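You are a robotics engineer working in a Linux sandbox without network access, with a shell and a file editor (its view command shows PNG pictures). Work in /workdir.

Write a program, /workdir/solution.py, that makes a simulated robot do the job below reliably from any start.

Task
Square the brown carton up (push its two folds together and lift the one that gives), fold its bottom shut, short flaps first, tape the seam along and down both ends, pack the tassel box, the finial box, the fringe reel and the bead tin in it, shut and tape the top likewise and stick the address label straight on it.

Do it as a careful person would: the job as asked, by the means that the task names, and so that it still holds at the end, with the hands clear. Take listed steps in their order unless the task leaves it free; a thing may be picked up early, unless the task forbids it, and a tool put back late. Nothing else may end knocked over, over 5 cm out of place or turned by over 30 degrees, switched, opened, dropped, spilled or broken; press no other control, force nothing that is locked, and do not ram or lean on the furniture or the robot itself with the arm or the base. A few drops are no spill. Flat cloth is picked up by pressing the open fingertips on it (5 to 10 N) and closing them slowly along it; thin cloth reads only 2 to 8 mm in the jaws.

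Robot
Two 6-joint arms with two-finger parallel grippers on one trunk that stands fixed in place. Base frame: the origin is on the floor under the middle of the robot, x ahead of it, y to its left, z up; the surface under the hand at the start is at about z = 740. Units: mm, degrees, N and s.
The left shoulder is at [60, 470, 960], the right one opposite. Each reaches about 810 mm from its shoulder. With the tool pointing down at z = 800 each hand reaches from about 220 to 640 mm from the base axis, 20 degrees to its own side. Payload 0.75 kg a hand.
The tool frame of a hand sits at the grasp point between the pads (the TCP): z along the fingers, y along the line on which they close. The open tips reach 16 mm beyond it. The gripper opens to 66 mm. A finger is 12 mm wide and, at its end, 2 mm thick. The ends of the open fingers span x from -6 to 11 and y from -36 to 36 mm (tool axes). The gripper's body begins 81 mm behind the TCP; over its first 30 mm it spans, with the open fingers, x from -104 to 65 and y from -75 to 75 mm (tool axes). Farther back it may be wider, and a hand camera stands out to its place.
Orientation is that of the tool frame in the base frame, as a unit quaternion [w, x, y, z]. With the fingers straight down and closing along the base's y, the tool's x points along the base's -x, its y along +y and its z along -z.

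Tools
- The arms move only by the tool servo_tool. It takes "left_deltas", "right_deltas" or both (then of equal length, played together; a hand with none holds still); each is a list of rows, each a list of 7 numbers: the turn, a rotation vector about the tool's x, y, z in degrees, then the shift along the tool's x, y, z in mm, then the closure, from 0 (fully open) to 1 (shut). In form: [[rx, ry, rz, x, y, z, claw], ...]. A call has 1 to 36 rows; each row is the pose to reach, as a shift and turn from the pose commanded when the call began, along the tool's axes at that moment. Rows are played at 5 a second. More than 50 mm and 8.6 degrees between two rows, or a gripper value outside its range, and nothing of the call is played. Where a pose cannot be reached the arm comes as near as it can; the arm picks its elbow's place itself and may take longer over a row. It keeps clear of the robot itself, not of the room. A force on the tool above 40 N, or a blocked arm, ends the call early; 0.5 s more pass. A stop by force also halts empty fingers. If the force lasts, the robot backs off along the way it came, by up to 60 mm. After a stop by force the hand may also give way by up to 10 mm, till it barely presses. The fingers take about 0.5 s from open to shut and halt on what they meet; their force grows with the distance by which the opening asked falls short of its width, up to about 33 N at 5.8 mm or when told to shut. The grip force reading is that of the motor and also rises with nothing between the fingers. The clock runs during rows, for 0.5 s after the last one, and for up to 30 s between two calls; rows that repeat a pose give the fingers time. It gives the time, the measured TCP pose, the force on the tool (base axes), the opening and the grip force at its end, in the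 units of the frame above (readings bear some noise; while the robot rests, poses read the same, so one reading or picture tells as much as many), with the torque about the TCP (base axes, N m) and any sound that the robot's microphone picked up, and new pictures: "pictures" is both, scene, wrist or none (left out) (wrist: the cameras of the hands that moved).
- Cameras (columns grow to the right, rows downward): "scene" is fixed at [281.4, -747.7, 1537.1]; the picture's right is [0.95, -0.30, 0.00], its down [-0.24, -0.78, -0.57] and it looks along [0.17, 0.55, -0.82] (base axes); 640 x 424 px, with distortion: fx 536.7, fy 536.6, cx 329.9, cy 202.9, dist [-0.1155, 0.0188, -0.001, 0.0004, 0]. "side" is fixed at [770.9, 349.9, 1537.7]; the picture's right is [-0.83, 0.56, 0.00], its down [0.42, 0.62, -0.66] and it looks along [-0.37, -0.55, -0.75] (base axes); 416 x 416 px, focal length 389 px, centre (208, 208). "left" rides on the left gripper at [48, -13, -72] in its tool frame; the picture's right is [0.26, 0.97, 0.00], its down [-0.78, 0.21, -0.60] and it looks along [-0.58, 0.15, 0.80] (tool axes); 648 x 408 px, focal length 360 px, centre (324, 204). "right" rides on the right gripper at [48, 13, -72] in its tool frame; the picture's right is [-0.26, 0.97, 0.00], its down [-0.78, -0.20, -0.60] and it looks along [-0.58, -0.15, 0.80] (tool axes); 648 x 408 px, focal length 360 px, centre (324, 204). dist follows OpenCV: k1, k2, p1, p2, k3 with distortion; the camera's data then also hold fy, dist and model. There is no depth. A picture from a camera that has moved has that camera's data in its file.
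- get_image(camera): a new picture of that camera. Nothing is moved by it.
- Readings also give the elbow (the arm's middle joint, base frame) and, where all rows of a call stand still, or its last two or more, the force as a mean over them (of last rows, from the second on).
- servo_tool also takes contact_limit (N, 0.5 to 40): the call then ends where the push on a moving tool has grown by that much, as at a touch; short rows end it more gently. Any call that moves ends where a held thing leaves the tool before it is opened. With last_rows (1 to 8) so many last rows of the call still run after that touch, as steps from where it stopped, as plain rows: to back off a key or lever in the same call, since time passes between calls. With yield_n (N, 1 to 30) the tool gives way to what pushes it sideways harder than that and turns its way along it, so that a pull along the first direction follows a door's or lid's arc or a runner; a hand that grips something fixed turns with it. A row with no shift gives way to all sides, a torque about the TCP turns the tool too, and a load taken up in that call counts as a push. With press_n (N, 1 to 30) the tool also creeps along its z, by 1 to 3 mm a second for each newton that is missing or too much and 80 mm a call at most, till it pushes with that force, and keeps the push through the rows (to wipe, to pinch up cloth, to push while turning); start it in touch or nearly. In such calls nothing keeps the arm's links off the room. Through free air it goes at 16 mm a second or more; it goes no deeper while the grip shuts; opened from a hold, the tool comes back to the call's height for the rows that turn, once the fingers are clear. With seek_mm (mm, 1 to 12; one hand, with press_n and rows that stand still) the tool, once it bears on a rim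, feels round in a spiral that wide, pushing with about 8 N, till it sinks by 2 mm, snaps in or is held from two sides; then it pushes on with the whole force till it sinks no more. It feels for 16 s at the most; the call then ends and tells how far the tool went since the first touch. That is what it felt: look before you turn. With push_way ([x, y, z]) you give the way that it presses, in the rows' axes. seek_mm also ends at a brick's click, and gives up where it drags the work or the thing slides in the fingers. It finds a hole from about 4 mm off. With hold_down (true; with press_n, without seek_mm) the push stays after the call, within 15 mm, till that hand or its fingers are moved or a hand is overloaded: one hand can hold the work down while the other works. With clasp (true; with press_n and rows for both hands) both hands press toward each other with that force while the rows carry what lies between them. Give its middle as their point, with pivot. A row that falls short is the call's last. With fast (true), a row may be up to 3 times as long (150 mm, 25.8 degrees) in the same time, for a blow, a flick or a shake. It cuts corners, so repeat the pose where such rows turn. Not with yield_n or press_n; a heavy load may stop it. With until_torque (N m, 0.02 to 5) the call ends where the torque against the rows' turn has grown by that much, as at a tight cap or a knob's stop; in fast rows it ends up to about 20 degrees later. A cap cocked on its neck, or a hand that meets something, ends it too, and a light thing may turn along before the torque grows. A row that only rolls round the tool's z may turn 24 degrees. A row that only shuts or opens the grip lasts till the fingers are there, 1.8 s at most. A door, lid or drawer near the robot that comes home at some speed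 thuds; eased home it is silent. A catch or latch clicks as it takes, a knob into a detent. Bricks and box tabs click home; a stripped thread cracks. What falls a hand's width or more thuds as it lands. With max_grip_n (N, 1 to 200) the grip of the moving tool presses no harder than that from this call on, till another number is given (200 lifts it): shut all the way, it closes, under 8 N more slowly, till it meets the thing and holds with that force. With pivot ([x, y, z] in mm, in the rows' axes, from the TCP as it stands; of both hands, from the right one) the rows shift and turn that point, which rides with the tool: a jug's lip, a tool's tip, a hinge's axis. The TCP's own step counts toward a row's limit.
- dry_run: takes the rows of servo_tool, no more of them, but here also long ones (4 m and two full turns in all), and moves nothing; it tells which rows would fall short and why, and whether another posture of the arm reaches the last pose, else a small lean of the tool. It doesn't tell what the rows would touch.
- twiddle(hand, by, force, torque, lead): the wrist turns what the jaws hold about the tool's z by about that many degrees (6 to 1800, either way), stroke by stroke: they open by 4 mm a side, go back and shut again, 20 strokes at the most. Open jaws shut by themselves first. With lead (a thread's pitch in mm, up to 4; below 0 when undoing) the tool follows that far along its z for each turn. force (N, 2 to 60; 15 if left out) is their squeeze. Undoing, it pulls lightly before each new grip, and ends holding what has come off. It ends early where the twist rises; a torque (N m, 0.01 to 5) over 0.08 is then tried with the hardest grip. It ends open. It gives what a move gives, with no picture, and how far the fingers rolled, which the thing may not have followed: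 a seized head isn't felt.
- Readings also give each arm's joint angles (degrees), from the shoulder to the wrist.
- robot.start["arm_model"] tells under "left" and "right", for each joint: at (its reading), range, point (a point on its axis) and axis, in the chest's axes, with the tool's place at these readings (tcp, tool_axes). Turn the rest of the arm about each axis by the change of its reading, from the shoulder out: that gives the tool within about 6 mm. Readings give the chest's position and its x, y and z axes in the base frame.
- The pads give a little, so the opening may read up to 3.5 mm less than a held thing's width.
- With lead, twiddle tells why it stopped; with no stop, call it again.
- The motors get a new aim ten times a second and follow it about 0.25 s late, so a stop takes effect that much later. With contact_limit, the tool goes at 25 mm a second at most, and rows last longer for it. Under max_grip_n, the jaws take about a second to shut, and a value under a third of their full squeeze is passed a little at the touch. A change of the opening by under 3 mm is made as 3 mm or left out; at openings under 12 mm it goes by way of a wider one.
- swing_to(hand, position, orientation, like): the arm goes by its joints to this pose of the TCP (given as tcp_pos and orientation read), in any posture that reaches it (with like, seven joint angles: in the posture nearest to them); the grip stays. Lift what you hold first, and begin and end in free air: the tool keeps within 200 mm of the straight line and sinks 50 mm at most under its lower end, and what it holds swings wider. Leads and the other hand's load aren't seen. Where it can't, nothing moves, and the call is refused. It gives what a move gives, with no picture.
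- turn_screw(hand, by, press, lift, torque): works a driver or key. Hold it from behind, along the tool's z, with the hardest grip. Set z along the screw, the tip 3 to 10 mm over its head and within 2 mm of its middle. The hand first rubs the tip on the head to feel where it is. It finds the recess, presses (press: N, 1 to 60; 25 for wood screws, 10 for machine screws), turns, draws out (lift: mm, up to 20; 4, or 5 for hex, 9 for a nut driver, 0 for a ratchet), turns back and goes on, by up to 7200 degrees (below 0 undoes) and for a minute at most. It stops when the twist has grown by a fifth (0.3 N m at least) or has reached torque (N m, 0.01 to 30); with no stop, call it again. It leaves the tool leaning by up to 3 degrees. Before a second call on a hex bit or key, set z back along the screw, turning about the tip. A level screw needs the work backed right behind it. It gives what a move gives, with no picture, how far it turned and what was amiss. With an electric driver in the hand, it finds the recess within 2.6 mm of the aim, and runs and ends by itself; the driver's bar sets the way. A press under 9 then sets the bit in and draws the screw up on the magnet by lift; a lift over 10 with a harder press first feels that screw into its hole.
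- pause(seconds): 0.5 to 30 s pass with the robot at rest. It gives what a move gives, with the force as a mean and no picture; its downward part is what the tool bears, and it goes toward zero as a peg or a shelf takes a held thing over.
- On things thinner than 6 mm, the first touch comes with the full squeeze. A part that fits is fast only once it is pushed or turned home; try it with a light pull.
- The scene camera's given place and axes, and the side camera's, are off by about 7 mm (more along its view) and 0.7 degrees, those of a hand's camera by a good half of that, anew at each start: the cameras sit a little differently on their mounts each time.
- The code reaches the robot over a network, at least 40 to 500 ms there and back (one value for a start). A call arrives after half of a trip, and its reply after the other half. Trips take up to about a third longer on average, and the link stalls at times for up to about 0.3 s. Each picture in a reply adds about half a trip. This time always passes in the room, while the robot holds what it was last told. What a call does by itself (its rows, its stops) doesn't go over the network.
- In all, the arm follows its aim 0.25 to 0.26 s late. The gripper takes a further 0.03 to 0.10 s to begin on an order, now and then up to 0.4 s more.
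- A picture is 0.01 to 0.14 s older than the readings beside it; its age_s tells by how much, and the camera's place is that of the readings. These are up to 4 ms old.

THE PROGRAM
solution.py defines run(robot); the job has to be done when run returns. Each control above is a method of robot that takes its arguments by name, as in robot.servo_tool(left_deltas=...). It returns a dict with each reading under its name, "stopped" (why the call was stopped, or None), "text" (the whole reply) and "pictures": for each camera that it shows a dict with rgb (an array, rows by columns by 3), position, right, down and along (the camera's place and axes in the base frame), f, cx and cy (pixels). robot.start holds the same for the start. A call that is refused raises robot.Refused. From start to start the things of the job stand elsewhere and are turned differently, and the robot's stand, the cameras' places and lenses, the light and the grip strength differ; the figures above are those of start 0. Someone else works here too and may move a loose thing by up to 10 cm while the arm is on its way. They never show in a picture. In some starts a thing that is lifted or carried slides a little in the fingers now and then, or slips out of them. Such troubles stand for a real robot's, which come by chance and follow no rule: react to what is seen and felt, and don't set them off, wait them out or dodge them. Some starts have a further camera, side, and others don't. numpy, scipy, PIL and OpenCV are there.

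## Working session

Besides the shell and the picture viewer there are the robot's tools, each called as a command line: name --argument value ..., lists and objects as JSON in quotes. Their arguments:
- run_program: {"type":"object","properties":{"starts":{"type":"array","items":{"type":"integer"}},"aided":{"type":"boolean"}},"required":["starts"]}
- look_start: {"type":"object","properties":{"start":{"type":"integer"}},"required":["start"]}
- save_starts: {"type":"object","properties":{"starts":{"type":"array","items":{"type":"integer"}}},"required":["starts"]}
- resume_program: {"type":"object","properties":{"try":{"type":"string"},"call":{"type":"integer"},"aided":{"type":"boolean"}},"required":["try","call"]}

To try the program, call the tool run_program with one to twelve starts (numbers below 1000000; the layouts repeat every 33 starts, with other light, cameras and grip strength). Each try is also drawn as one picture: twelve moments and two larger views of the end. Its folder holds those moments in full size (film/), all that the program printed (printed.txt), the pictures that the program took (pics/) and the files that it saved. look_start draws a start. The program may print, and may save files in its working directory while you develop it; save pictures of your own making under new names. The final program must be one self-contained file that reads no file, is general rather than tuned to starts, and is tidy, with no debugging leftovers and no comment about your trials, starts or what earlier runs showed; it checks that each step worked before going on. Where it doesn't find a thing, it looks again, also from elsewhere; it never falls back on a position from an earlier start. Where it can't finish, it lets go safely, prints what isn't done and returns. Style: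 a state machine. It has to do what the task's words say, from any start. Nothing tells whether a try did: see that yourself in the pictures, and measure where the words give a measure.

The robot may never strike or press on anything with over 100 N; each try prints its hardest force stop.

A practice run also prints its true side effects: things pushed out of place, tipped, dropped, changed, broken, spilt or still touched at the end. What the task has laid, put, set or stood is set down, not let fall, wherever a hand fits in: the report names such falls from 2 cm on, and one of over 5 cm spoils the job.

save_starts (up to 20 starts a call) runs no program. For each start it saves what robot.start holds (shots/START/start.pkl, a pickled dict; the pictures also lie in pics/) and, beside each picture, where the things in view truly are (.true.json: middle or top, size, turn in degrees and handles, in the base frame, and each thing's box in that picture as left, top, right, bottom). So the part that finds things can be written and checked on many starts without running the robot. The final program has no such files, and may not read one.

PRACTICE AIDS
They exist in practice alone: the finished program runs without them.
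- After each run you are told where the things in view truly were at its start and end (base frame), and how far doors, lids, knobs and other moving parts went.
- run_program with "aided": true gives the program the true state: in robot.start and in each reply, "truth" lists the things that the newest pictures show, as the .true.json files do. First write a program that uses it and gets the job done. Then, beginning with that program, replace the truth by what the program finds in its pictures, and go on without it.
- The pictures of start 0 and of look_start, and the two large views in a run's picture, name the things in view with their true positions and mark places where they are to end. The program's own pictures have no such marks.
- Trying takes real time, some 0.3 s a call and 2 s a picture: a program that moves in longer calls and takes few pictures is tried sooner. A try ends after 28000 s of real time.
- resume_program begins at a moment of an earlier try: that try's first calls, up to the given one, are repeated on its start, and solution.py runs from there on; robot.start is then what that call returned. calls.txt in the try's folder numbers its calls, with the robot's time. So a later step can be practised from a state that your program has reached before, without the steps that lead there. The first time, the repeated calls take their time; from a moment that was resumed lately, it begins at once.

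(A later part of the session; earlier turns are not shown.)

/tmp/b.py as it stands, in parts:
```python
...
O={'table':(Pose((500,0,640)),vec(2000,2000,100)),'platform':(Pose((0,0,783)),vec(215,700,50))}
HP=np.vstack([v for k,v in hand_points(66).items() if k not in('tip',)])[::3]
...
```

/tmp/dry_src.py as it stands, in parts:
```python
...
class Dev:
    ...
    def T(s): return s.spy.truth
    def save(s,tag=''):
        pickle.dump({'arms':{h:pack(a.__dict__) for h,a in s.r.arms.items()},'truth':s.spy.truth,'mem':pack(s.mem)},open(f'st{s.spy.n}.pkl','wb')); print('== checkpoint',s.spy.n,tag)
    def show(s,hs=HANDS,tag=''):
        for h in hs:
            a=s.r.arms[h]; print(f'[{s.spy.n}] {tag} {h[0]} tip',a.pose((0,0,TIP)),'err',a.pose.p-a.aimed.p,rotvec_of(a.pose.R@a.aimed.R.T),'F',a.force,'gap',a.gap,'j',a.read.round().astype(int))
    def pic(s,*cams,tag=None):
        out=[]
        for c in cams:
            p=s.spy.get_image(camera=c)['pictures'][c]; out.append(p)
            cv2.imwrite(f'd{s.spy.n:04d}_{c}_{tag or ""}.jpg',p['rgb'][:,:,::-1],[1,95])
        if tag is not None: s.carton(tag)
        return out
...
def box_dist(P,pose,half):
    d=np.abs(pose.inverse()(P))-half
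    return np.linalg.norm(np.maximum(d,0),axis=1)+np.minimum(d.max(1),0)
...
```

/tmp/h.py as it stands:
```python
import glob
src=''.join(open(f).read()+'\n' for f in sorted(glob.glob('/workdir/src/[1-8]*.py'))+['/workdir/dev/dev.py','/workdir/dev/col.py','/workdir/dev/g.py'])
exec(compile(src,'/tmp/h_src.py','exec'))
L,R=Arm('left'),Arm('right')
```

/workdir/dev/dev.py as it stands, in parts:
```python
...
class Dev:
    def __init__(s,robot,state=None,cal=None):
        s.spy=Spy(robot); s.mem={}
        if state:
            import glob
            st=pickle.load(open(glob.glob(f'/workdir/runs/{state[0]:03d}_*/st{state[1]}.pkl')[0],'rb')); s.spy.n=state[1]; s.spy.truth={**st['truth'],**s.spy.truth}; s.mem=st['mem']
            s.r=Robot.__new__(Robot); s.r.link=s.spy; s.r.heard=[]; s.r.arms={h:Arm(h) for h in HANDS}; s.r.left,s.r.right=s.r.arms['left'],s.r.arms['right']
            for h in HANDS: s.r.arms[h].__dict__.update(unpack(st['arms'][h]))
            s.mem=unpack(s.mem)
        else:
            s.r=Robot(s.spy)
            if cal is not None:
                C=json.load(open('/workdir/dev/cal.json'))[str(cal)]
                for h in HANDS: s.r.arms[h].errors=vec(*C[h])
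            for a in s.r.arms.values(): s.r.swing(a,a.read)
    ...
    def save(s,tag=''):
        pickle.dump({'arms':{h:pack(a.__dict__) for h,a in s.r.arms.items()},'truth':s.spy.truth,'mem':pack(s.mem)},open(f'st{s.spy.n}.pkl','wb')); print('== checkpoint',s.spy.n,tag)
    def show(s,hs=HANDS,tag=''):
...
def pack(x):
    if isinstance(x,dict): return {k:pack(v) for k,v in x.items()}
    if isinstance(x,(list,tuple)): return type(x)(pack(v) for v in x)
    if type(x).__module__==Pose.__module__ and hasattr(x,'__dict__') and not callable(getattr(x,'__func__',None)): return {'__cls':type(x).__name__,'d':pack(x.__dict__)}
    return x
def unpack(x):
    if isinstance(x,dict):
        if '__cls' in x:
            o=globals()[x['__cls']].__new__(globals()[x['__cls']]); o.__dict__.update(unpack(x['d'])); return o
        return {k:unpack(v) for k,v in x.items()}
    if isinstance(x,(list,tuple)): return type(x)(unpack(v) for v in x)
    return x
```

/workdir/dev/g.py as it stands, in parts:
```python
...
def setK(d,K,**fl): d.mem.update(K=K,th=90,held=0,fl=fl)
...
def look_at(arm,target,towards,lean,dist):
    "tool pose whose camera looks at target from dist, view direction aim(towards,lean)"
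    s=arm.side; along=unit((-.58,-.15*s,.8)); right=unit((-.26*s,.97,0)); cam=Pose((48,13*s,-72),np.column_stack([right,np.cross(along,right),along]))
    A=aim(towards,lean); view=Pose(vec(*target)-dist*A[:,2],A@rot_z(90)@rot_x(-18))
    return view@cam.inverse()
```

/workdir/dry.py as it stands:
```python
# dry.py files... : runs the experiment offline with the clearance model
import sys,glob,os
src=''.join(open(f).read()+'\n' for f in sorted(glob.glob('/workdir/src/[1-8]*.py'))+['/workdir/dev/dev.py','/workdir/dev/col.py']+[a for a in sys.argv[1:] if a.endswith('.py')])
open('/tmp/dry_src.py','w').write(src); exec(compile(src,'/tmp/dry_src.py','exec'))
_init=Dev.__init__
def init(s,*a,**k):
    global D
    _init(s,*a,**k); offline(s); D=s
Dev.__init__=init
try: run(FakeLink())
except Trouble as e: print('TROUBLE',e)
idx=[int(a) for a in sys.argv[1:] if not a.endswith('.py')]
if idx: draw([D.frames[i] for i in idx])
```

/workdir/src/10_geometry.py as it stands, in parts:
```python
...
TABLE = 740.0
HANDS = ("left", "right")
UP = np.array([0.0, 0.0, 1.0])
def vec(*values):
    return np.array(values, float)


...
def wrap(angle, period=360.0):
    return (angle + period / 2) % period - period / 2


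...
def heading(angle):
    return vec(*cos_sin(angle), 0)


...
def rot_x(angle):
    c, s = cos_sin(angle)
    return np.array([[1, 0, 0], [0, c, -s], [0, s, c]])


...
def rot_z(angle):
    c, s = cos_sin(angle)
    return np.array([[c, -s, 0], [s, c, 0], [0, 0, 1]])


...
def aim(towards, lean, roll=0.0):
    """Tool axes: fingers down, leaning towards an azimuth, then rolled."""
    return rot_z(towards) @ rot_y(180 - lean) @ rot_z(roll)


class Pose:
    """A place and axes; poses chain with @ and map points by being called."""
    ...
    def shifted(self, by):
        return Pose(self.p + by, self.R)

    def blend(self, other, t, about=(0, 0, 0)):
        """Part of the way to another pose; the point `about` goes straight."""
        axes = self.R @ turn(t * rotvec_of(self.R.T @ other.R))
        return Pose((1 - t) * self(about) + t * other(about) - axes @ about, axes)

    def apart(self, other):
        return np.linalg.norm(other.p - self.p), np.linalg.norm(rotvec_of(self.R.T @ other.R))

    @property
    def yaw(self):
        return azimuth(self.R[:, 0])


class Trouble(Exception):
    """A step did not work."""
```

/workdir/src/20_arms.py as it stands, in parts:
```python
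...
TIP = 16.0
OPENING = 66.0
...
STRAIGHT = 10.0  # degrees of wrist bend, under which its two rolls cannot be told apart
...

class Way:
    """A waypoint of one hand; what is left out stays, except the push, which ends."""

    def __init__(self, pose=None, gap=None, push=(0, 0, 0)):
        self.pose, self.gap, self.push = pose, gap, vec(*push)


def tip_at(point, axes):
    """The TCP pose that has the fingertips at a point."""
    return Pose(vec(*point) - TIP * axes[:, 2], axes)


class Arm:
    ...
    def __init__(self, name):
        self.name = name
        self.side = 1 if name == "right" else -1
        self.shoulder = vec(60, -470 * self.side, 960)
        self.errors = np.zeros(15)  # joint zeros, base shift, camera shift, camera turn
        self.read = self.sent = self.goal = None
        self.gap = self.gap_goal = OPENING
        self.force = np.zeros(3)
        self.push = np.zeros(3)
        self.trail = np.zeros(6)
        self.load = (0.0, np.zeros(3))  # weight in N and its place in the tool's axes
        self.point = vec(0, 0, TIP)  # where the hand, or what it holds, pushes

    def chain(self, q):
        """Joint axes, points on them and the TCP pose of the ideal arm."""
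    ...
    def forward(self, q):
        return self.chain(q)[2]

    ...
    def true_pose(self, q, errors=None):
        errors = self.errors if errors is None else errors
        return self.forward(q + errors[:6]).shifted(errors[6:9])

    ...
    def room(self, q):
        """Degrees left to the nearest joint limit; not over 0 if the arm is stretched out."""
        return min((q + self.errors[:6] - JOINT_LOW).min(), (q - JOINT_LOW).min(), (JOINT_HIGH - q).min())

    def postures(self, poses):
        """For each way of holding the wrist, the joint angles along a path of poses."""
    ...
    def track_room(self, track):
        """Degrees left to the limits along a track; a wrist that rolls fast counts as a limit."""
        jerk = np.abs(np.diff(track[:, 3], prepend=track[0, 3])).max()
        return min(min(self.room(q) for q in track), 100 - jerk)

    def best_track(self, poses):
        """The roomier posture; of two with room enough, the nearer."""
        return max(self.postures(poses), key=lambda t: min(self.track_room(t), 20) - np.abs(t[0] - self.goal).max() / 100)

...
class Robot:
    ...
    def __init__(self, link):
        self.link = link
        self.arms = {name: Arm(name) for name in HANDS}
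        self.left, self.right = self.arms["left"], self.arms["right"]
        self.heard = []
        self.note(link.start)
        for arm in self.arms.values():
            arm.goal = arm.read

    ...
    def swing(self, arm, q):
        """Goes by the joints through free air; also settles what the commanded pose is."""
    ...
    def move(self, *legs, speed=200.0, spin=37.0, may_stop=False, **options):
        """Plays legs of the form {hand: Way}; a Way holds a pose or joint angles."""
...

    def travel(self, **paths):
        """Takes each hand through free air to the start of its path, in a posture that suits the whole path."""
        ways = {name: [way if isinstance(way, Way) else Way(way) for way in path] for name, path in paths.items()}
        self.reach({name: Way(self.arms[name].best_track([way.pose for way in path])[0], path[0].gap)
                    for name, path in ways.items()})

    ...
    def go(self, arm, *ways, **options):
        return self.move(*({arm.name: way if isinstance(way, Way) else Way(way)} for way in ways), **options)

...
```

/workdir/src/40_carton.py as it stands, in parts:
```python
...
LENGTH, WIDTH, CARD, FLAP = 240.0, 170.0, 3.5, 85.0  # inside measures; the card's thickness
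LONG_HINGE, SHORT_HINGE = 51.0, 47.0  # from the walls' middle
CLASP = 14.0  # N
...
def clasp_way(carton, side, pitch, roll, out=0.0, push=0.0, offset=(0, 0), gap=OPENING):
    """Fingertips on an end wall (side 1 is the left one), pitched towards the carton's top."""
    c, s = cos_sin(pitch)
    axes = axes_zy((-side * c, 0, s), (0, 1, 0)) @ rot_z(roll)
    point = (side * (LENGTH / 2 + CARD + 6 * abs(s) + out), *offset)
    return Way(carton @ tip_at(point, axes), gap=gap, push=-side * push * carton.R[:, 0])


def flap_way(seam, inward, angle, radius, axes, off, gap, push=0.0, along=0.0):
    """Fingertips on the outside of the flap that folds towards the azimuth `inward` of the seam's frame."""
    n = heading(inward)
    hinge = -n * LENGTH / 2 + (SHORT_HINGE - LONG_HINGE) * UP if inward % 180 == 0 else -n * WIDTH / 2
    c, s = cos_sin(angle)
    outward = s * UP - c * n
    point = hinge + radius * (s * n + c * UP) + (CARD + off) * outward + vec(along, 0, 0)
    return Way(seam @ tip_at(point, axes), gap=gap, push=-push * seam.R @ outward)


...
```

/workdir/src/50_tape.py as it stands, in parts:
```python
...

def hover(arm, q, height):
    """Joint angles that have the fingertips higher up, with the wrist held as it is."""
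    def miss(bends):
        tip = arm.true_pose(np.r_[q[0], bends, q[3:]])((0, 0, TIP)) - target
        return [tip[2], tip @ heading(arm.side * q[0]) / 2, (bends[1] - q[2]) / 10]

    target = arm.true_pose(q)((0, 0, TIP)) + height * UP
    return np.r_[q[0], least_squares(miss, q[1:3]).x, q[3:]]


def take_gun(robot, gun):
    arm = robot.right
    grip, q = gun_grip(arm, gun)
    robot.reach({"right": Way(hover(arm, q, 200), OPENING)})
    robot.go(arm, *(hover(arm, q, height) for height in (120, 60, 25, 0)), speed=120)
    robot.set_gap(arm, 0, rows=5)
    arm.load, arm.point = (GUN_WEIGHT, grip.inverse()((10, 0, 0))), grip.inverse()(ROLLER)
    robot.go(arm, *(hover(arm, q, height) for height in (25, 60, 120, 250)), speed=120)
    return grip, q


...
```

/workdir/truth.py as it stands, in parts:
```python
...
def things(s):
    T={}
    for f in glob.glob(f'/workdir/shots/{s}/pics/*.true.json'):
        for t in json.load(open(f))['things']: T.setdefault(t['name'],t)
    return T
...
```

```bash
cd /workdir; python3 - <<'E'
import re
s=open('src/40_carton.py').read()
new='''def turn_carton(robot, start, end, height, left, right, offset, way_in=170.0):
    """Clasps the carton by its end walls, turns it at a height from one pose to the other and sets it down.

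    Each hand is given its roll and its first and last pitch.
    """
    def both(carton, t, above=0.0, **how):
        return {name: clasp_way(carton.shifted(above * UP), side, first + t * (last - first), roll, offset=offset, **how)
                for name, side, (roll, first, last) in (("left", 1, left), ("right", -1, right))}

    def lifted(t):
        carton = start.blend(end, t)
        return both(carton, t, height - carton.p[2], push=CLASP)

    turning = [lifted(t) for t in np.linspace(0, 1, int(start.apart(end)[1] / 6) + 2)]
    legs = [both(start, 0, way_in, out=40), both(start, 0, out=20), *turning, both(end, 1)]
    robot.travel(**{name: [leg[name] for leg in legs] for name in HANDS})
    robot.move(legs[1], {**both(start, 0), "speed": 40}, {**both(start, 0, push=CLASP), "rows": 4},
               {**turning[0], "speed": 80}, *turning[1:], {**both(end, 1, 15, push=CLASP), "speed": 100},
               {**both(end, 1, push=CLASP), "speed": 30}, {**both(end, 1), "rows": 3}, {**both(end, 1, out=20), "speed": 50},
               both(end, 1, 170, out=40))


def flap_way('''
s=s.replace('def flap_way(',new,1)
open('src/40_carton.py','w').write(s)
E
cat > /tmp/c.py <<'E'
__name__='x'
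exec(open('/tmp/b.py').read())
def sc(arm,start,end,height,hr,p0,p1,off):
    f=lambda K,t,ab=0,out=0:(K.shifted(ab*UP),clasp_way(K.shifted(ab*UP),-arm.side,p0+t*(p1-p0),hr,offset=off,out=out).pose)
    P=[f(start,0,170,40),f(start,0,80,30),f(start,0,0,20),f(start,0)]+[f(start.blend(end,t),t,height-start.blend(end,t).p[2]) for t in np.linspace(0,1,12)]+[f(end,1),f(end,1,0,20),f(end,1,80,30),f(end,1,170,40)]
    poses=[p for K,p in P]
    t=max(arm.postures(poses),key=arm.track_room); room=arm.track_room(t)
    if room<0: return (round(room-100),)
    cls=[min(box_dist(p(HP),*o).min() for o in O.values()) for p in poses]; cl=min(cls)
    cc=min(box_dist(p(HP[HP[:,2]<-30]),K,vec(124,89,136)).min() for (K,p) in P)
    j5=np.abs(t[:,4]).min(); jerk=np.abs(np.diff(t[:,3])).max()
    return (round(min(room,cl*1.5,cc*2,j5-3)),(hr,p0,p1),'room',round(room),'@',np.argmin([arm.room(q) for q in t]),'clear',round(cl),'@',np.argmin(cls),round(cc),'j5',round(j5),round(jerk),t[3].round(),t[-4].round())
P=lambda x,y,z,az,r:Pose((x,y,z),rot_z(az)@rot_x(r))
C=(405,-140)
for az in (100,112):
  ly=P(405,-125,829,az,90)
  for nm,a,b,h,off,g0,g1 in (('Q1',P(*C,876,131,180),ly,920,(15,0),(0,8,15,25,35,45),(-30,-15,15,30)),('Q2',ly,P(*C,793,131,0),870,(15,25),(-30,-15,15,30),(-25,-35,-45,-55,-62)),('Q0',P(400,-125,829,az-10,90),P(*C,876,131,180),920,(15,0),(-30,-15,15,30),(0,8,15,25,35,45))):
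    for arm in (L,R):
        res=sorted((sc(arm,a,b,h,hr,p0,p1,off) for hr in (0,180) for p0 in g0 for p1 in g1),key=lambda b:-b[0])
        for r in res[:3]: print(az,nm,arm.name,*r)
E
python3 /tmp/c.py
```

```text
100 Q1 left 16 (0, 25, -15) room 19 @ 16 clear 25 @ 2 44 j5 19 43 [ 68.  28. 112.  37. -29. -25.] [ 37.  51.  97. -62. -74. -63.]
100 Q1 left 15 (0, 15, -15) room 19 @ 16 clear 10 @ 2 48 j5 25 21 [ 68.  32. 115.  27. -44. -15.] [ 37.  51.  97. -62. -74. -63.]
100 Q1 left 13 (0, 15, -30) room 13 @ 16 clear 10 @ 2 41 j5 25 21 [ 68.  32. 115.  27. -44. -15.] [ 34.  57.  83. -79. -81. -51.]
100 Q1 right -101
100 Q1 right -101
100 Q1 right -101
100 Q2 left 17 (180, -15, -55) room 17 @ 3 clear 20 @ 17 9 j5 21 27 [ 35.  53.  92. 115.  74. -59.] [ 69.  35.  92. -30.  23.  44.]
100 Q2 left 11 (180, 15, -55) room 15 @ 3 clear 20 @ 17 9 j5 14 52 [ 47.  47. 111. 160.  69. -83.] [ 69.  35.  92. -30.  23.  44.]
100 Q2 left 10 (180, -30, -45) room 10 @ 3 clear 6 @ 16 21 j5 14 46 [ 32.  60.  77.  99.  82. -47.] [ 70.  34. 100. -76.  15.  91.]
100 Q2 right 12 (0, 30, -55) room 12 @ 10 clear 29 @ 2 9 j5 79 10 [  4.  44. 123. 113.  85. -78.] [  15.   44.   74.   31.   81. -127.]
100 Q2 right 11 (0, 15, -45) room 11 @ 10 clear 29 @ 2 21 j5 87 6 [  2.  47. 111.  96.  87. -68.] [  12.   49.   70.   38.   88. -130.]
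100 Q2 right 11 (0, 15, -55) room 11 @ 10 clear 29 @ 2 9 j5 81 7 [  2.  47. 111.  96.  87. -68.] [  15.   44.   74.   31.   81. -127.]
100 Q0 left 16 (0, 15, 25) room 22 @ 3 clear 25 @ 17 44 j5 19 43 [ 43.  48. 108. -35. -70. -76.] [ 68.  28. 112.  37. -29. -25.]
100 Q0 left 16 (0, 30, 25) room 24 @ 3 clear 19 @ 2 35 j5 19 43 [ 51.  46. 113. -10. -69. -86.] [ 68.  28. 112.  37. -29. -25.]
100 Q0 left 15 (0, 15, 15) room 22 @ 3 clear 10 @ 17 48 j5 25 21 [ 43.  48. 108. -35. -70. -76.] [ 68.  32. 115.  27. -44. -15.]
100 Q0 right -101
100 Q0 right -101
100 Q0 right -101
112 Q1 left 16 (0, 25, -30) room 19 @ 16 clear 25 @ 2 41 j5 19 43 [ 68.  28. 112.  37. -29. -25.] [ 39.  51.  99. -63. -75. -64.]
112 Q1 left 16 (0, 25, -15) room 23 @ 16 clear 14 @ 17 44 j5 19 43 [ 68.  28. 112.  37. -29. -25.] [ 44.  47. 109. -41. -72. -75.]
112 Q1 left 15 (0, 15, -30) room 19 @ 16 clear 10 @ 2 41 j5 25 21 [ 68.  32. 115.  27. -44. -15.] [ 39.  51.  99. -63. -75. -64.]
112 Q1 right -101
112 Q1 right -101
112 Q1 right -101
112 Q2 left 18 (180, -30, -55) room 18 @ 3 clear 20 @ 17 9 j5 21 26 [ 36.  52.  96. 114.  75. -61.] [ 69.  35.  92. -30.  23.  44.]
112 Q2 left 15 (180, -15, -55) room 22 @ 3 clear 20 @ 17 9 j5 18 35 [ 41.  48. 107. 135.  72. -73.] [ 69.  35.  92. -30.  23.  44.]
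112 Q2 left 7 (180, -30, -45) room 18 @ 3 clear 6 @ 16 21 j5 10 49 [ 36.  52.  96. 114.  75. -61.] [ 70.  34. 100. -76.  15.  91.]
112 Q2 right 8 (0, 15, -35) room 8 @ 10 clear 29 @ 2 36 j5 92 5 [  3.  53.  93.  87.  92. -56.] [  10.   54.   65.   45.   95. -131.]
112 Q2 right 8 (0, 30, -35) room 8 @ 11 clear 29 @ 2 36 j5 84 6 [  3.  48. 108. 100.  85. -66.] [  10.   54.   65.   45.   95. -131.]
112 Q2 right 8 (0, 30, -45) room 8 @ 10 clear 29 @ 2 21 j5 84 7 [  3.  48. 108. 100.  85. -66.] [  12.   49.   70.   38.   88. -130.]
112 Q0 left 16 (0, -15, 25) room 20 @ 3 clear 25 @ 17 44 j5 19 43 [ 38.  50. 101. -58. -74. -66.] [ 68.  28. 112.  37. -29. -25.]
112 Q0 left 15 (0, -30, 15) room 15 @ 3 clear 10 @ 17 41 j5 25 21 [ 35.  55.  87. -76. -80. -54.] [ 68.  32. 115.  27. -44. -15.]
112 Q0 left 15 (0, -30, 25) room 15 @ 3 clear 25 @ 17 41 j5 19 43 [ 35.  55.  87. -76. -80. -54.] [ 68.  28. 112.  37. -29. -25.]
112 Q0 right -101
112 Q0 right -101
112 Q0 right -101
```

```bash
cd /workdir; python3 - <<'E'
s=open('/tmp/c.py').read()
s=s.replace("[f(start.blend(end,t),t,height-start.blend(end,t).p[2]) for t in np.linspace(0,1,12)]","[f(mid(start,end,t),t,height-mid(start,end,t).p[2]) for t in np.linspace(0,1,12)]")
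s=s.replace("def sc(","def mid(a,b,t):\n    yaw=wrap(b.yaw-a.yaw); return Pose((1-t)*a.p+t*b.p,rot_z(t*yaw)@a.blend(Pose(b.p,rot_z(-yaw)@b.R),t).R)\ndef sc(")
s=s.replace("return (round(room-100),)","return (round(room-100),(hr,p0,p1),np.round([arm.room(q) for q in t]))")
s=s.replace("C=(405,-140)","C=(400,-140)").replace("res[:3]","res[:2]").replace("(100,112)","(95,107)")
open('/tmp/c.py','w').write(s)
E
python3 /tmp/c.py
```

```text
95 Q1 left 17 (0, 25, 15) room 23 @ 16 clear 24 @ 2 44 j5 20 42 [ 69.  28. 113.  38. -29. -26.] [ 46.  47. 111. -26. -70. -80.]
95 Q1 left 16 (0, 25, -15) room 16 @ 16 clear 24 @ 2 44 j5 20 42 [ 69.  28. 113.  38. -29. -26.] [ 35.  54.  90. -69. -76. -57.]
95 Q1 right -101 (0, 15, -30) [-1.  5.  2.  6. 10. 14. 16. 17. 16. 15. 13. 12. 11. 11. 12. 14. 13. 12. 12.  7.]
95 Q1 right -101 (0, 15, -15) [-1.  5.  2.  6. 10. 15. 18. 20. 21. 21. 21. 21. 21. 22. 23. 24. 18. 18. 22. 18.]
95 Q2 left 13 (180, -15, -55) room 14 @ 3 clear 17 @ 17 9 j5 16 40 [ 33.  56.  85. 108.  76. -53.] [ 69.  34.  92. -31.  23.  45.]
95 Q2 left 6 (180, -30, -55) room 6 @ 3 clear 17 @ 17 9 j5 20 33 [ 31.  64.  66.  94.  85. -40.] [ 69.  34.  92. -31.  23.  45.]
95 Q2 right 17 (0, 30, -55) room 17 @ 11 clear 29 @ 2 9 j5 76 13 [  5.  42. 129. 120.  86. -83.] [  15.   43.   76.   31.   80. -127.]
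95 Q2 right 16 (0, 15, -55) room 16 @ 11 clear 29 @ 2 9 j5 80 9 [  2.  45. 118. 101.  87. -73.] [  15.   43.   76.   31.   80. -127.]
95 Q0 left 17 (0, 15, 25) room 21 @ 3 clear 24 @ 17 44 j5 20 42 [ 39.  49. 103. -44. -69. -71.] [ 69.  28. 113.  38. -29. -26.]
95 Q0 left 17 (0, 30, 25) room 23 @ 3 clear 24 @ 17 35 j5 20 42 [ 46.  47. 110. -20. -68. -82.] [ 69.  28. 113.  38. -29. -26.]
95 Q0 right -101 (0, -30, 15) [15. 20. 19. 19. 22. 19. 18. 17. 17. 17. 18. 19. 19. 18. 15. 10.  6.  2.  5. -1.]
95 Q0 right -101 (0, -15, 15) [25. 29. 24. 24. 31. 29. 27. 26. 26. 25. 25. 24. 22. 20. 16. 10.  6.  2.  5. -1.]
107 Q1 left 17 (0, 25, -30) room 17 @ 16 clear 24 @ 2 41 j5 20 42 [ 69.  28. 113.  38. -29. -26.] [ 37.  53.  93. -70. -77. -58.]
107 Q1 left 17 (0, 25, -15) room 21 @ 16 clear 24 @ 2 44 j5 20 42 [ 69.  28. 113.  38. -29. -26.] [ 41.  49. 105. -50. -73. -70.]
107 Q1 right -101 (0, 15, -15) [-1.  5.  2.  6. 10. 14. 16. 17. 17. 17. 16. 15. 15. 14. 14. 15. 10. 10. 12.  8.]
107 Q1 right -101 (0, 15, 15) [-1.  5.  2.  6. 10. 15. 19. 23. 26. 28. 31. 33. 34. 36. 36. 36. 22. 22. 33. 31.]
107 Q2 left 15 (180, -30, -55) room 15 @ 3 clear 17 @ 17 9 j5 19 33 [ 34.  55.  89. 107.  78. -55.] [ 69.  34.  92. -31.  23.  45.]
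107 Q2 left 12 (180, -15, -55) room 20 @ 3 clear 17 @ 17 9 j5 15 45 [ 38.  50. 102. 126.  72. -67.] [ 69.  34.  92. -31.  23.  45.]
107 Q2 right 13 (0, 30, -45) room 13 @ 11 clear 29 @ 2 21 j5 83 8 [  3.  46. 115. 105.  85. -71.] [  12.   48.   72.   38.   87. -130.]
107 Q2 right 13 (180, 30, -45) room 13 @ 11 clear 29 @ 2 19 j5 83 8 [  3.  46. 115. 105.  85. 109.] [12. 48. 72. 38. 87. 50.]
107 Q0 left 17 (0, -15, 25) room 18 @ 3 clear 24 @ 17 44 j5 20 42 [ 36.  52.  94. -66. -75. -60.] [ 69.  28. 113.  38. -29. -26.]
107 Q0 left 17 (0, 15, 25) room 24 @ 3 clear 14 @ 2 44 j5 20 42 [ 48.  46. 113. -21. -71. -83.] [ 69.  28. 113.  38. -29. -26.]
107 Q0 right -101 (0, -30, 15) [ 5. 10. 12. 12. 12. 11. 10. 10. 11. 13. 14. 16. 16. 16. 14. 10.  6.  2.  5. -1.]
107 Q0 right -101 (0, -15, 15) [17. 21. 18. 18. 23. 22. 21. 20. 20. 21. 21. 20. 20. 18. 15. 10.  6.  2.  5. -1.]
```

```bash
cd /workdir; python3 - <<'E'
s=open('src/20_arms.py').read()
s=s.replace('''

class Way:''','''HAND_BALLS = np.array([(0, 0, -180, 42), (0, 0, -140, 42), (-45, 0, -108, 36), (-78, 0, -108, 36), (44, 0, -84, 34),
                       *((0, y, -96, 26) for y in (-58, -20, 20, 58))])  # x, y, z, radius
FINGER_BALLS = np.array([(0, 1, 10, 7), (0, 4, -10, 10), (0, 7, -35, 15), (0, 10, -62, 19)])
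MARGIN = 30.0  # kept from everything on the way through free air


class Way:''',1)
s=s.replace('''        self.point = vec(0, 0, TIP)  # where the hand, or what it holds, pushes
''','''        self.point = vec(0, 0, TIP)  # where the hand, or what it holds, pushes
        self.carried = np.zeros((0, 4))  # balls round what it holds
''',1)
s=s.replace('''    @property
    def pose(self):''','''    def hover(self, q, height):
        """Joint angles that have the fingertips higher up, with the wrist held as it is."""
        def miss(bends):
            tip = self.true_pose(np.r_[q[0], bends, q[3:]])((0, 0, TIP)) - target
            return [tip[2], tip @ heading(self.side * q[0]) / 2, (bends[1] - q[2]) / 10]

        if height <= 0:
            return q
        target = self.true_pose(q)((0, 0, TIP)) + height * UP
        return np.r_[q[0], least_squares(miss, q[1:3], bounds=((-100, min(25, q[2] - 1)), (90, 180))).x, q[3:]]

    def balls(self, q):
        """Middles and radii of balls that cover the forearm, the hand and what it holds."""
        _, points, tool = self.chain(q + self.errors[:6])
        finger = FINGER_BALLS + vec(0, self.gap_goal / 2, 0, 0)
        hand = np.vstack([HAND_BALLS, finger, finger * vec(1, -1, 1, 1), self.carried])
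        middles = np.vstack([np.linspace(points[2], points[3], 7), tool(hand[:, :3])]) + self.errors[6:9]
        return middles, np.r_[np.full(7, 38), hand[:, 3]]

    @property
    def pose(self):''',1)
s=s.replace('''        self.heard = []
''','''        self.heard = []
        self.things = {"table": Box(Pose((500, 0, TABLE - 100)), (2000, 2000, 100)),
                       "platform": Box(Pose((0, 0, 783)), (215, 700, 50))}
''',1)
i=s.index('    def travel('); j=s.index('    def go(')
s=s[:i]+'''    def clearance(self, arm, q, other_q):
        """The least gap from an arm to the things in the room and to the other arm."""
        middles, radii = arm.balls(q)
        theirs, their_radii = (self.right if arm is self.left else self.left).balls(other_q)
        between = np.linalg.norm(middles[:, None] - theirs, axis=2) - their_radii
        return (np.min([between.min(1), *(box.distance(middles) for box in self.things.values())], axis=0) - radii).min()

    def shortfall(self, routes):
        """By how much routes that are played together come too near to anything, except about their ends."""
        tracks = {name: np.vstack([np.linspace(a, b, 8 + 24 * (i == 2)) for i, (a, b) in enumerate(zip(route, route[1:]))])
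                  for name, route in routes.items()}
        worst = 0.0
        for name, track in tracks.items():
            arm, other = self.arms[name], HANDS[name == "left"]
            others = tracks.get(other, [self.arms[other].goal] * len(track))
            gaps = vec(*(self.clearance(arm, q, other_q) for q, other_q in zip(track, others)))
            places = np.array([arm.forward(q).p for q in track])
            needed = [np.interp(np.linalg.norm(places - places[end], axis=1), (130, 230), (min(gaps[end] - 5, MARGIN), MARGIN))
                      for end in (0, -1)]
            worst = max(worst, (np.minimum(*needed) - gaps).max())
        return worst

    def route(self, arm, end):
        """Joint angles on a way up, across and down that is no higher than need be."""
        routes = []
        for level in (TABLE, 830, 900, 980, 1060, 1140, 1220):
            rise, fall = (level - arm.true_pose(q)((0, 0, TIP))[2] for q in (arm.goal, end))
            route = [arm.goal, arm.hover(arm.goal, rise / 2), arm.hover(arm.goal, rise),
                     arm.hover(end, fall), arm.hover(end, fall / 2), end]
            routes.append((self.shortfall({arm.name: route}), route))
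            if routes[-1][0] == 0:
                break
        return min(routes, key=lambda pair: pair[0])[1]

    def travel(self, **paths):
        """Takes each hand through free air to the start of its path, in a posture that suits the whole path."""
        ways = {name: [way if isinstance(way, Way) else Way(way) for way in path] for name, path in paths.items()}
        self.reach({name: Way(self.arms[name].best_track([way.pose for way in path])[0], path[0].gap)
                    for name, path in ways.items()})

    def reach(self, leg):
        """Goes to joint angles; the servo cannot pass a straight wrist, so that bit is swung."""
        routes = {name: self.route(self.arms[name], way.pose) for name, way in leg.items()}
        if len(routes) > 1 and self.shortfall(routes) > 5:
            for name in sorted(routes, key=lambda name: self.shortfall({name: routes[name]})):
                self.reach({name: leg[name]})
            return
        if self.shortfall(routes) > MARGIN - 5:
            raise Trouble(f"no free way for the {' and '.join(routes)} hand")
        legs = [{name: Way(route[i], leg[name].gap if i > 2 else None) for name, route in routes.items()
                 if i == 5 or (route[i] != route[i - 1]).any()} for i in range(1, 6)]
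        before, beyond = {}, {}
        for name, (_, _, start, end, _, _) in routes.items():
            if start[4] * end[4] < 0 or min(abs(start[4]), abs(end[4])) < STRAIGHT - 1:
                span = end[4] - start[4] or 1e-3
                first, last = np.clip(sorted((bend - start[4]) / span for bend in (-STRAIGHT, STRAIGHT)), 0, 1)
                beyond[name] = start + last * (end - start)
                before[name] = Way(start + first * (end - start), leg[name].gap)
        if beyond:
            self.move(*filter(None, legs[:2]), {**legs[2], **before})
            for name, q in beyond.items():
                self.swing(self.arms[name], q)
            legs = legs[2:]
        self.move(*filter(None, legs))

'''+s[j:]
open('src/20_arms.py','w').write(s)
s=open('src/10_geometry.py').read()
s=s.replace('''class Trouble(''','''class Box:
    """A block round a pose, given by its half sizes."""

    def __init__(self, pose, half):
        self.pose, self.half = pose, vec(*half)

    def distance(self, points):
        """How far points lie outside; below 0 inside."""
        over = np.abs((points - self.pose.p) @ self.pose.R) - self.half
        return np.linalg.norm(np.maximum(over, 0), axis=-1) + np.minimum(over.max(-1), 0)


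class Trouble(''',1)
open('src/10_geometry.py','w').write(s)
s=open('src/50_tape.py').read()
i=s.index('def hover('); j=s.index('def take_gun')
s=s[:i]+s[j:]
s=s.replace('hover(arm, q, ','arm.hover(q, ')
open('src/50_tape.py','w').write(s)
s=open('src/40_carton.py').read()
i=s.index('def turn_carton('); j=s.index('def flap_way(')
s=s[:i]+'''def place_carton(robot, carton, top=FLAP, bottom=0.0):
    """Tells the robot where the carton stands, with so much of its flaps standing out at either opening."""
    half = (LENGTH / 2 + CARD, WIDTH / 2 + CARD, LONG_HINGE + (top + bottom) / 2)
    robot.things["carton"] = Box(carton @ Pose((0, 0, (top - bottom) / 2)), half)


def turn_carton(robot, start, end, height, left, right, offset):
    """Clasps the carton by its end walls, turns it at a height from one pose to the other and sets it down.

    Each hand is given its roll and its first and last pitch.
    """
    def both(carton, t, above=0.0, **how):
        return {name: clasp_way(carton.shifted(above * UP), side, first + t * (last - first), roll, offset=offset, **how)
                for name, side, (roll, first, last) in (("left", 1, left), ("right", -1, right))}

    def lifted(t):
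        yaw = wrap(end.yaw - start.yaw)
        carton = start.blend(Pose(end.p, rot_z(-yaw) @ end.R), t)
        return both(Pose(carton.p, rot_z(t * yaw) @ carton.R), t, height - carton.p[2], push=CLASP)

    turning = [lifted(t) for t in np.linspace(0, 1, int(start.apart(end)[1] / 6) + 2)]
    robot.travel(**{name: [leg[name] for leg in (both(start, 0, out=22), *turning, both(end, 1, out=22))] for name in HANDS})
    robot.move({**both(start, 0), "speed": 40}, {**both(start, 0, push=CLASP), "rows": 4},
               {**turning[0], "speed": 80}, *turning[1:], {**both(end, 1, 15, push=CLASP), "speed": 100},
               {**both(end, 1, push=CLASP), "speed": 30}, {**both(end, 1), "rows": 3}, {**both(end, 1, out=22), "speed": 50})


'''+s[j:]
open('src/40_carton.py','w').write(s)
s=open('dev/dev.py').read()
s=s.replace("s.r.heard=[];","s.r.heard=[]; s.r.things={'table':Box(Pose((500,0,640)),(2000,2000,100)),'platform':Box(Pose((0,0,783)),(215,700,50)),**unpack(st.get('things',{}))};")
s=s.replace("'mem':pack(s.mem)}","'mem':pack(s.mem),'things':pack(s.r.things)}")
open('dev/dev.py','w').write(s)
E
sed -i 's/P=\[f(start,0,170,40),f(start,0,80,30),/P=[f(start,0,0,22),f(start,0,0,22),/; s/,f(end,1,80,30),f(end,1,170,40)\]/,f(end,1,0,22),f(end,1,0,22)]/; s/(95,107)/(100,106)/' /tmp/c.py; python3 /tmp/c.py
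```

```text
100 Q1 left 19 (0, 25, -15) room 19 @ 16 clear 24 @ 0 44 j5 24 11 [ 69.  28. 113.  38. -29. -26.] [ 37.  51.  97. -62. -74. -63.]
100 Q1 left 13 (0, 25, -30) room 13 @ 16 clear 24 @ 0 41 j5 24 13 [ 69.  28. 113.  38. -29. -26.] [ 34.  57.  83. -79. -81. -51.]
100 Q1 right 19 (0, 45, 15) room 19 @ 0 clear 29 @ 16 19 j5 77 7 [13. 48. 59. 39. 96. 59.] [  1.  45. 117.  96.  88. -72.]
100 Q1 right 19 (0, 45, 30) room 19 @ 0 clear 29 @ 16 19 j5 68 8 [13. 48. 59. 39. 96. 59.] [  3.  43. 128. 113.  86. -82.]
100 Q2 left 12 (180, -15, -55) room 17 @ 3 clear 17 @ 18 9 j5 15 40 [ 35.  53.  92. 115.  74. -59.] [ 69.  34.  92. -31.  23.  45.]
100 Q2 left 10 (180, -30, -55) room 10 @ 3 clear 17 @ 18 9 j5 20 32 [ 32.  60.  77.  99.  82. -47.] [ 69.  34.  92. -31.  23.  45.]
100 Q2 right 16 (0, 30, -45) room 16 @ 11 clear 29 @ 0 21 j5 83 10 [  4.  44. 123. 113.  85. -78.] [  12.   48.   72.   38.   87. -130.]
100 Q2 right 16 (180, 30, -45) room 16 @ 11 clear 29 @ 0 19 j5 83 10 [  4.  44. 123. 113.  85. 102.] [12. 48. 72. 38. 87. 50.]
100 Q0 left 21 (0, 15, 25) room 22 @ 3 clear 24 @ 17 44 j5 24 9 [ 43.  48. 108. -35. -70. -76.] [ 69.  28. 113.  38. -29. -26.]
100 Q0 left 20 (0, 30, 25) room 24 @ 3 clear 19 @ 0 35 j5 23 9 [ 51.  46. 113. -10. -69. -86.] [ 69.  28. 113.  38. -29. -26.]
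100 Q0 right 19 (0, -15, 45) room 19 @ 18 clear 29 @ 0 19 j5 86 8 [  2.  49. 105.  78.  96. -65.] [13. 48. 59. 39. 96. 59.]
100 Q0 right 19 (0, 15, 45) room 19 @ 18 clear 29 @ 0 19 j5 73 8 [  2.  42. 130. 107.  88. -83.] [13. 48. 59. 39. 96. 59.]
106 Q1 left 21 (0, 25, -15) room 21 @ 16 clear 24 @ 0 44 j5 24 11 [ 69.  28. 113.  38. -29. -26.] [ 40.  49. 104. -52. -73. -69.]
106 Q1 left 16 (0, 25, -30) room 16 @ 16 clear 24 @ 0 41 j5 24 12 [ 69.  28. 113.  38. -29. -26.] [ 36.  54.  92. -72. -78. -57.]
106 Q1 right 19 (0, 45, 15) room 19 @ 0 clear 29 @ 16 19 j5 79 6 [13. 48. 59. 39. 96. 59.] [  1.  48. 109.  90.  90. -66.]
106 Q1 right 19 (0, 45, 30) room 19 @ 0 clear 29 @ 16 19 j5 70 8 [13. 48. 59. 39. 96. 59.] [  2.  44. 121. 106.  86. -76.]
106 Q2 left 15 (180, -30, -55) room 15 @ 3 clear 17 @ 18 9 j5 19 32 [ 34.  55.  87. 106.  78. -54.] [ 69.  34.  92. -31.  23.  45.]
106 Q2 left 12 (180, -15, -55) room 20 @ 3 clear 17 @ 18 9 j5 15 44 [ 37.  50. 100. 125.  72. -66.] [ 69.  34.  92. -31.  23.  45.]
106 Q2 right 14 (0, 15, -35) room 14 @ 11 clear 29 @ 0 36 j5 89 5 [  2.  50. 103.  91.  89. -62.] [  10.   53.   67.   45.   95. -132.]
106 Q2 right 14 (0, 30, -35) room 14 @ 12 clear 29 @ 0 36 j5 83 7 [  3.  45. 116. 107.  84. -72.] [  10.   53.   67.   45.   95. -132.]
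106 Q0 left 21 (0, 15, 25) room 24 @ 3 clear 18 @ 0 44 j5 24 9 [ 47.  46. 112. -23. -70. -82.] [ 69.  28. 113.  38. -29. -26.]
106 Q0 left 17 (0, -15, 25) room 17 @ 3 clear 24 @ 17 44 j5 24 11 [ 36.  53.  93. -68. -76. -59.] [ 69.  28. 113.  38. -29. -26.]
106 Q0 right 19 (0, 15, 45) room 19 @ 18 clear 29 @ 0 19 j5 75 7 [  1.  44. 123. 100.  88. -77.] [13. 48. 59. 39. 96. 59.]
106 Q0 right 19 (0, 30, 45) room 19 @ 18 clear 29 @ 0 19 j5 66 9 [  5.  42. 134. 119.  88. -86.] [13. 48. 59. 39. 96. 59.]
```

```bash
cd /workdir; python3 - <<'E'
s=open('src/40_carton.py').read()
i=s.index('def turn_carton('); j=s.index('def flap_way(')
s=s[:i]+'''def turn_carton(robot, stages, height, offset, left_roll=0):
    """Clasps the carton by its end walls, takes it through poses at a height and sets it down in the last.

    A stage is a pose of the carton and the pitch of the left and of the right hand.
    """
    def both(carton, left, right, above=0.0, **how):
        carton = carton.shifted(above * UP)
        return {"left": clasp_way(carton, 1, left, left_roll, offset=offset, **how),
                "right": clasp_way(carton, -1, right, 0, offset=offset, **how)}

    turning = []
    for (start, *first), (end, *last) in zip(stages, stages[1:]):
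        for t in np.linspace(0, 1, int(start.apart(end)[1] / 5.5) + 2)[bool(turning):]:
            carton = start.blend(end, t)
            turning.append(both(carton, *((1 - t) * vec(*first) + t * vec(*last)), height - carton.p[2], push=CLASP))
    first, last = stages[0], stages[-1]
    robot.travel(**{name: [leg[name] for leg in (both(*first, out=22), *turning, both(*last, out=22))] for name in HANDS})
    robot.move({**both(*first), "speed": 40}, {**both(*first, push=CLASP), "rows": 4},
               {**turning[0], "speed": 80}, *turning[1:], {**both(*last, 15, push=CLASP), "speed": 100},
               {**both(*last, push=CLASP), "speed": 30}, {**both(*last), "rows": 3}, {**both(*last, out=22), "speed": 50})


'''+s[j:]
open('src/40_carton.py','w').write(s)
E
cat > dev/e3.py <<'E'
def run(robot):
    d=Dev(robot,state=(45,213)); r=d.r; L,R=r.left,r.right
    P=lambda x,y,z,az,ro:Pose((x,y,z),rot_z(az)@rot_x(ro))
    r.things['feeder']=Box(Pose((566,130,777)),(59,60,38))
    K=P(404,-118,876,132,180); place_carton(r,K); setK(d,K,lb=90,rb=90,fb=90,bb=90); d.mem['held']=1
    ly=P(405,-125,829,104,90)
    turn_carton(r,[(K,25,45),(P(405,-125,876,104,180),5,25),(ly,-15,15)],920,(15,0)); d.show(); d.pic('side',tag='lying'); d.save()
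    place_carton(r,ly); setK(d,ly,lb=90,rb=90,fb=90,bb=90); d.mem['held']=1
    E=P(400,-140,793,131,0)
    turn_carton(r,[(ly,-15,15),(P(405,-125,793,104,0),-55,-40),(E,-55,-45)],870,(15,25),180); d.show(); place_carton(r,E); setK(d,E,lb=90,rb=90,fb=90,bb=90)
    d.pic('side',tag='up'); d.save()
    r.travel(left=[look_at(L,E((0,0,0)),-60,25,380)],right=[look_at(R,(330,150,760),60,45,420)]); d.pic('side','left','right',tag='look'); d.save()
E
time python3 dry.py dev/g.py dev/e3.py
```

```text
~214 rows 23 room {'l': 38, 'l5': 10, 'r': 17, 'r5': 81} 
~215 rows 2 room {'l': 52, 'l5': 0} 
~216 rows 6 room {'l': 47, 'l5': 21, 'r': 17, 'r5': 98} 
~218 rows 46 room {'l': 20, 'l5': 24, 'r': 18, 'r5': 75} 
   j [ 36  48 106 -55 -74 -70] [ -2  47 111  88  89 -68]
~219 rows 20 room {'l': 26, 'l5': 10, 'r': 21, 'r5': 88} 
~220 rows 5 room {'l': 45, 'l5': 2} 
~221 rows 20 room {'l': 20, 'l5': 15, 'r': 21, 'r5': 88} 
~223 rows 45 room {'l': 19, 'l5': 22, 'r': 21, 'r5': 68} l.cam/platform:12@44
   j [ 69  31  98 -34  22  50] [  10   49   70   36   87 -130]
~224 rows 18 room {'l': 0, 'l5': 22} 
TROUBLE no free way for the right hand
real	0m2.974s
user	0m3.100s
sys	0m0.056s
```

```bash
cd /workdir; cat > src/60_goods.py <<'E'
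# ---------------------------------------------------------------- the goods
# A good's place: origin amid its foot, x along its length.

GOODS = {"tassel box": (90, 48, 30), "finial box": (75, 45, 35), "fringe reel": (54, 54, 38), "bead tin": (54, 54, 34)}
GENTLE_GRIP, FULL_GRIP = 12, 200
HOLD_DEPTH = 25.0  # how far the fingertips reach down a good's sides
HOLD_LEAN = 15.0
FLOOR = TABLE + 2 * CARD


def note_good(robot, name, place):
    size = vec(*GOODS[name])
    robot.things[name] = Box(place @ Pose((0, 0, size[2] / 2)), size / 2)


def good_way(name, place, above=0.0, gap=None, tilt=0.0):
    return Way(place @ tip_at((0, 0, GOODS[name][2] - HOLD_DEPTH + above), aim(0, HOLD_LEAN + tilt)), gap=gap)


def grip_turns(name):
    """The turns about the vertical in which the hand can take a good."""
    length, width, _ = GOODS[name]
    return range(0, 360, 180 if length > width else 15)


def best_grip(robot, name, place):
    """The good's place, turned so that the fingers are clear of its neighbours and the wrist has room."""
    arm = robot.left

    def worth(turned):
        tracks = arm.postures([good_way(name, turned, above).pose for above in (0, 60)])
        track = max(tracks, key=lambda track: track[0][4])
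        gap = min(robot.clearance(arm, track[0], robot.right.goal, leave_out=(name, "table")), 15)
        return min(arm.track_room(track), 15) + 2 * gap - abs(wrap(turned.yaw + 60)) / 30

    return max((place @ Pose((0, 0, 0), rot_z(angle)) for angle in grip_turns(name)), key=worth)


def pick(robot, name, place):
    """Takes a good with the left hand and lifts it a little; tells whether it is held."""
    arm = robot.left
    length, width, height = GOODS[name]
    place = best_grip(robot, name, place)
    robot.travel(left=[good_way(name, place, 50, OPENING), good_way(name, place)])
    robot.go(arm, good_way(name, place), speed=70)
    robot.move({"left": Way(gap=0)}, {"rows": 5}, max_grip_n=GENTLE_GRIP)
    robot.things.pop(name, None)
    robot.go(arm, good_way(name, place, 60), speed=100)
    arm.carried = np.array([(x, 0, TIP - HOLD_DEPTH + height / 2, width * 0.6) for x in (-length / 4, length / 4)])
    return abs(arm.gap - width) < 6


def let_go(robot, gap):
    robot.left.carried = np.zeros((0, 4))
    robot.left.gap_goal = robot.left.gap
    robot.move({"left": Way(gap=gap)}, {"rows": 3}, max_grip_n=FULL_GRIP)


def put(robot, name, place):
    arm = robot.left
    place = best_grip(robot, name, place)
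    robot.travel(left=[good_way(name, place, 50), good_way(name, place)])
    robot.move({"left": good_way(name, place, 10), "speed": 100}, {"left": good_way(name, place, -2), "speed": 30})
    let_go(robot, OPENING)
    robot.go(arm, good_way(name, place, 50), speed=100)
    note_good(robot, name, place)


def shove(robot, floor, side, start, end):
    """Pushes a box to a long wall with the back of an opening finger; the hand's body keeps to the middle."""
    def way(across, height, gap):
        axes = rot_x(np.degrees(np.arctan2(across, 112))) @ aim(0, HOLD_LEAN)
        return Way(floor @ tip_at((0, across, height), axes), gap=gap)

    robot.go(robot.left, way(0, 50, OPENING), way(side * start, 50, 0), speed=60)
    robot.move({"left": way(side * start, 10, 0), "speed": 70}, {"left": way(side * end, 10, OPENING), "rows": 9},
               {"rows": 1}, {"left": way(0, 50, 50), "speed": 70})


def pack(robot, name, carton):
    """Sets the good that is held into the carton.

    The boxes go along the long walls and the round goods on one another between them,
    which leaves the short flaps room to be bent down inside.
    """
    arm = robot.left
    floor = Pose((*carton.p[:2], FLOOR), rot_z(carton.yaw + 180))
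    length, width, _ = GOODS[name]
    side = {"tassel box": 1, "finial box": -1}.get(name, 0)
    level = {"fringe reel": -CARD, "bead tin": GOODS["fringe reel"][2] - CARD}.get(name, 0)
    place = floor @ Pose((0, 4 * side if side else -1.5, level))
    column = [good_way(name, place, above, tilt=above * 0.07) for above in np.linspace(215 - level, 12, 5)]
    robot.travel(left=column)
    robot.go(arm, *column[1:], speed=90)
    robot.go(arm, good_way(name, place, -2), speed=30)
    let_go(robot, min(width + (16 if side or level > 0 else 7), OPENING))
    if side:
        shove(robot, floor, side, 4 - width / 2 - 12, WIDTH / 2 - width - 41)
    robot.go(arm, *(Way(way.pose) for way in column[-2::-1]), speed=120)
E
python3 - <<'E'
s=open('/workdir/src/20_arms.py').read()
s=s.replace("def clearance(self, arm, q, other_q):","def clearance(self, arm, q, other_q, leave_out=()):")
s=s.replace("""        return (np.min([between.min(1), *(box.distance(middles) for box in self.things.values())], axis=0) - radii).min()""","""        gaps = [box.distance(middles) for name, box in self.things.items() if name not in leave_out]
        return (np.min([between.min(1), *gaps], axis=0) - radii).min()""")
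open('/workdir/src/20_arms.py','w').write(s)
E
cat >> dev/g.py <<'E'
P_=lambda x,y,z,az,ro:Pose((x,y,z),rot_z(az)@rot_x(ro))
def true_good(d,n):
    t=d.T[n]; return Pose((*t['centre'][:2],TABLE),rot_z(t['yaw']))
def true_up(d,K):
    if hasattr(d,'dry'): return K
    i=d.T['brown carton inside']; y=K.yaw+wrap(i['yaw']-K.yaw,180); return Pose((*i['top'][:2],K.p[2]),rot_z(y-K.yaw)@K.R)
def goods(d): print('   ',[(n[:4],d.T[n]['centre'],d.T[n]['yaw'],d.T[n]['tilt']) for n in GOODS])
E
cat > dev/e3.py <<'E'
def run(robot):
    d=Dev(robot,state=(45,213)); r=d.r; L,R=r.left,r.right
    r.things['feeder']=Box(Pose((566,130,777)),(59,60,38))
    for n in GOODS: note_good(r,n,true_good(d,n))
    K=P_(404,-118,876,132,180); place_carton(r,K); setK(d,K,lb=90,rb=90,fb=90,bb=90); d.mem['held']=1
    ly=P_(405,-125,829,104,90)
    turn_carton(r,[(K,25,45),(P_(405,-125,876,104,180),5,25),(ly,-15,15)],920,(30,0)); d.show(); d.pic('side',tag='lying'); d.save()
    place_carton(r,ly); setK(d,ly,lb=90,rb=90,fb=90,bb=90); d.mem['held']=1
    E=P_(362,-72,793,104,0)
    turn_carton(r,[(ly,-15,15),(E,-30,-30)],870,(30,15),180); d.show(); place_carton(r,E); setK(d,E,lb=90,rb=90,fb=90,bb=90)
    r.travel(right=[tip_at((400,-400,950),aim(45,20))])
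    d.pic('side',tag='up'); d.save(); E=d.mem['K']=true_up(d,E); place_carton(r,E)
    for n in GOODS:
        print(n,pick(r,n,true_good(d,n)),L.gap); pack(r,n,E); d.pic('side','left',tag=n[:4]); goods(d); d.save()
E
time python3 dry.py dev/g.py dev/e3.py
```

```text
~214 rows 23 room {'l': 38, 'l5': 10, 'r': 13, 'r5': 81} 
~215 rows 2 room {'l': 53, 'l5': 0} 
~216 rows 6 room {'l': 47, 'l5': 21, 'r': 13, 'r5': 99} 
~218 rows 46 room {'l': 23, 'l5': 24, 'r': 14, 'r5': 75} 
   j [ 36  46 107 -56 -73 -69] [ -2  44 112  88  89 -66]
~219 rows 33 room {'l': 23, 'l5': 73, 'r': 24, 'r5': 89} 
~221 rows 40 room {'l': 22, 'l5': 29, 'r': 25, 'r5': 62} l.rail/platform:4@33
   j [ 49  28 132 -34 -42  12] [  11   33  119   72   64 -148]
~222 rows 14 room {'r': 33, 'r5': 52} 
~223 rows 13 room {'l': 42, 'l5': 10} 
~224 rows 5 room {'l': 42, 'l5': 2} 
~225 rows 13 room {'l': 9, 'l5': 15} 
~226 rows 4 room {'l': 8, 'l5': 45} 
~227 rows 6 room {'l': 8, 'l5': 45} 
~228 rows 3 room {'l': 8, 'l5': 48} 
tassel box False 0.0Traceback (most recent call last):
  File "/workdir/dry.py", line 10, in <module>
    try: run(FakeLink())
         ~~~^^^^^^^^^^^^
  File "/tmp/dry_src.py", line 1022, in run
    print(n,pick(r,n,true_good(d,n)),L.gap); pack(r,n,E); d.pic('side','left',tag=n[:4]); goods(d); d.save()
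                                             ~~~~^^^^^^^
TypeError: pack() takes 1 positional argument but 3 were given

real	0m2.829s
user	0m2.869s
sys	0m0.056s
```

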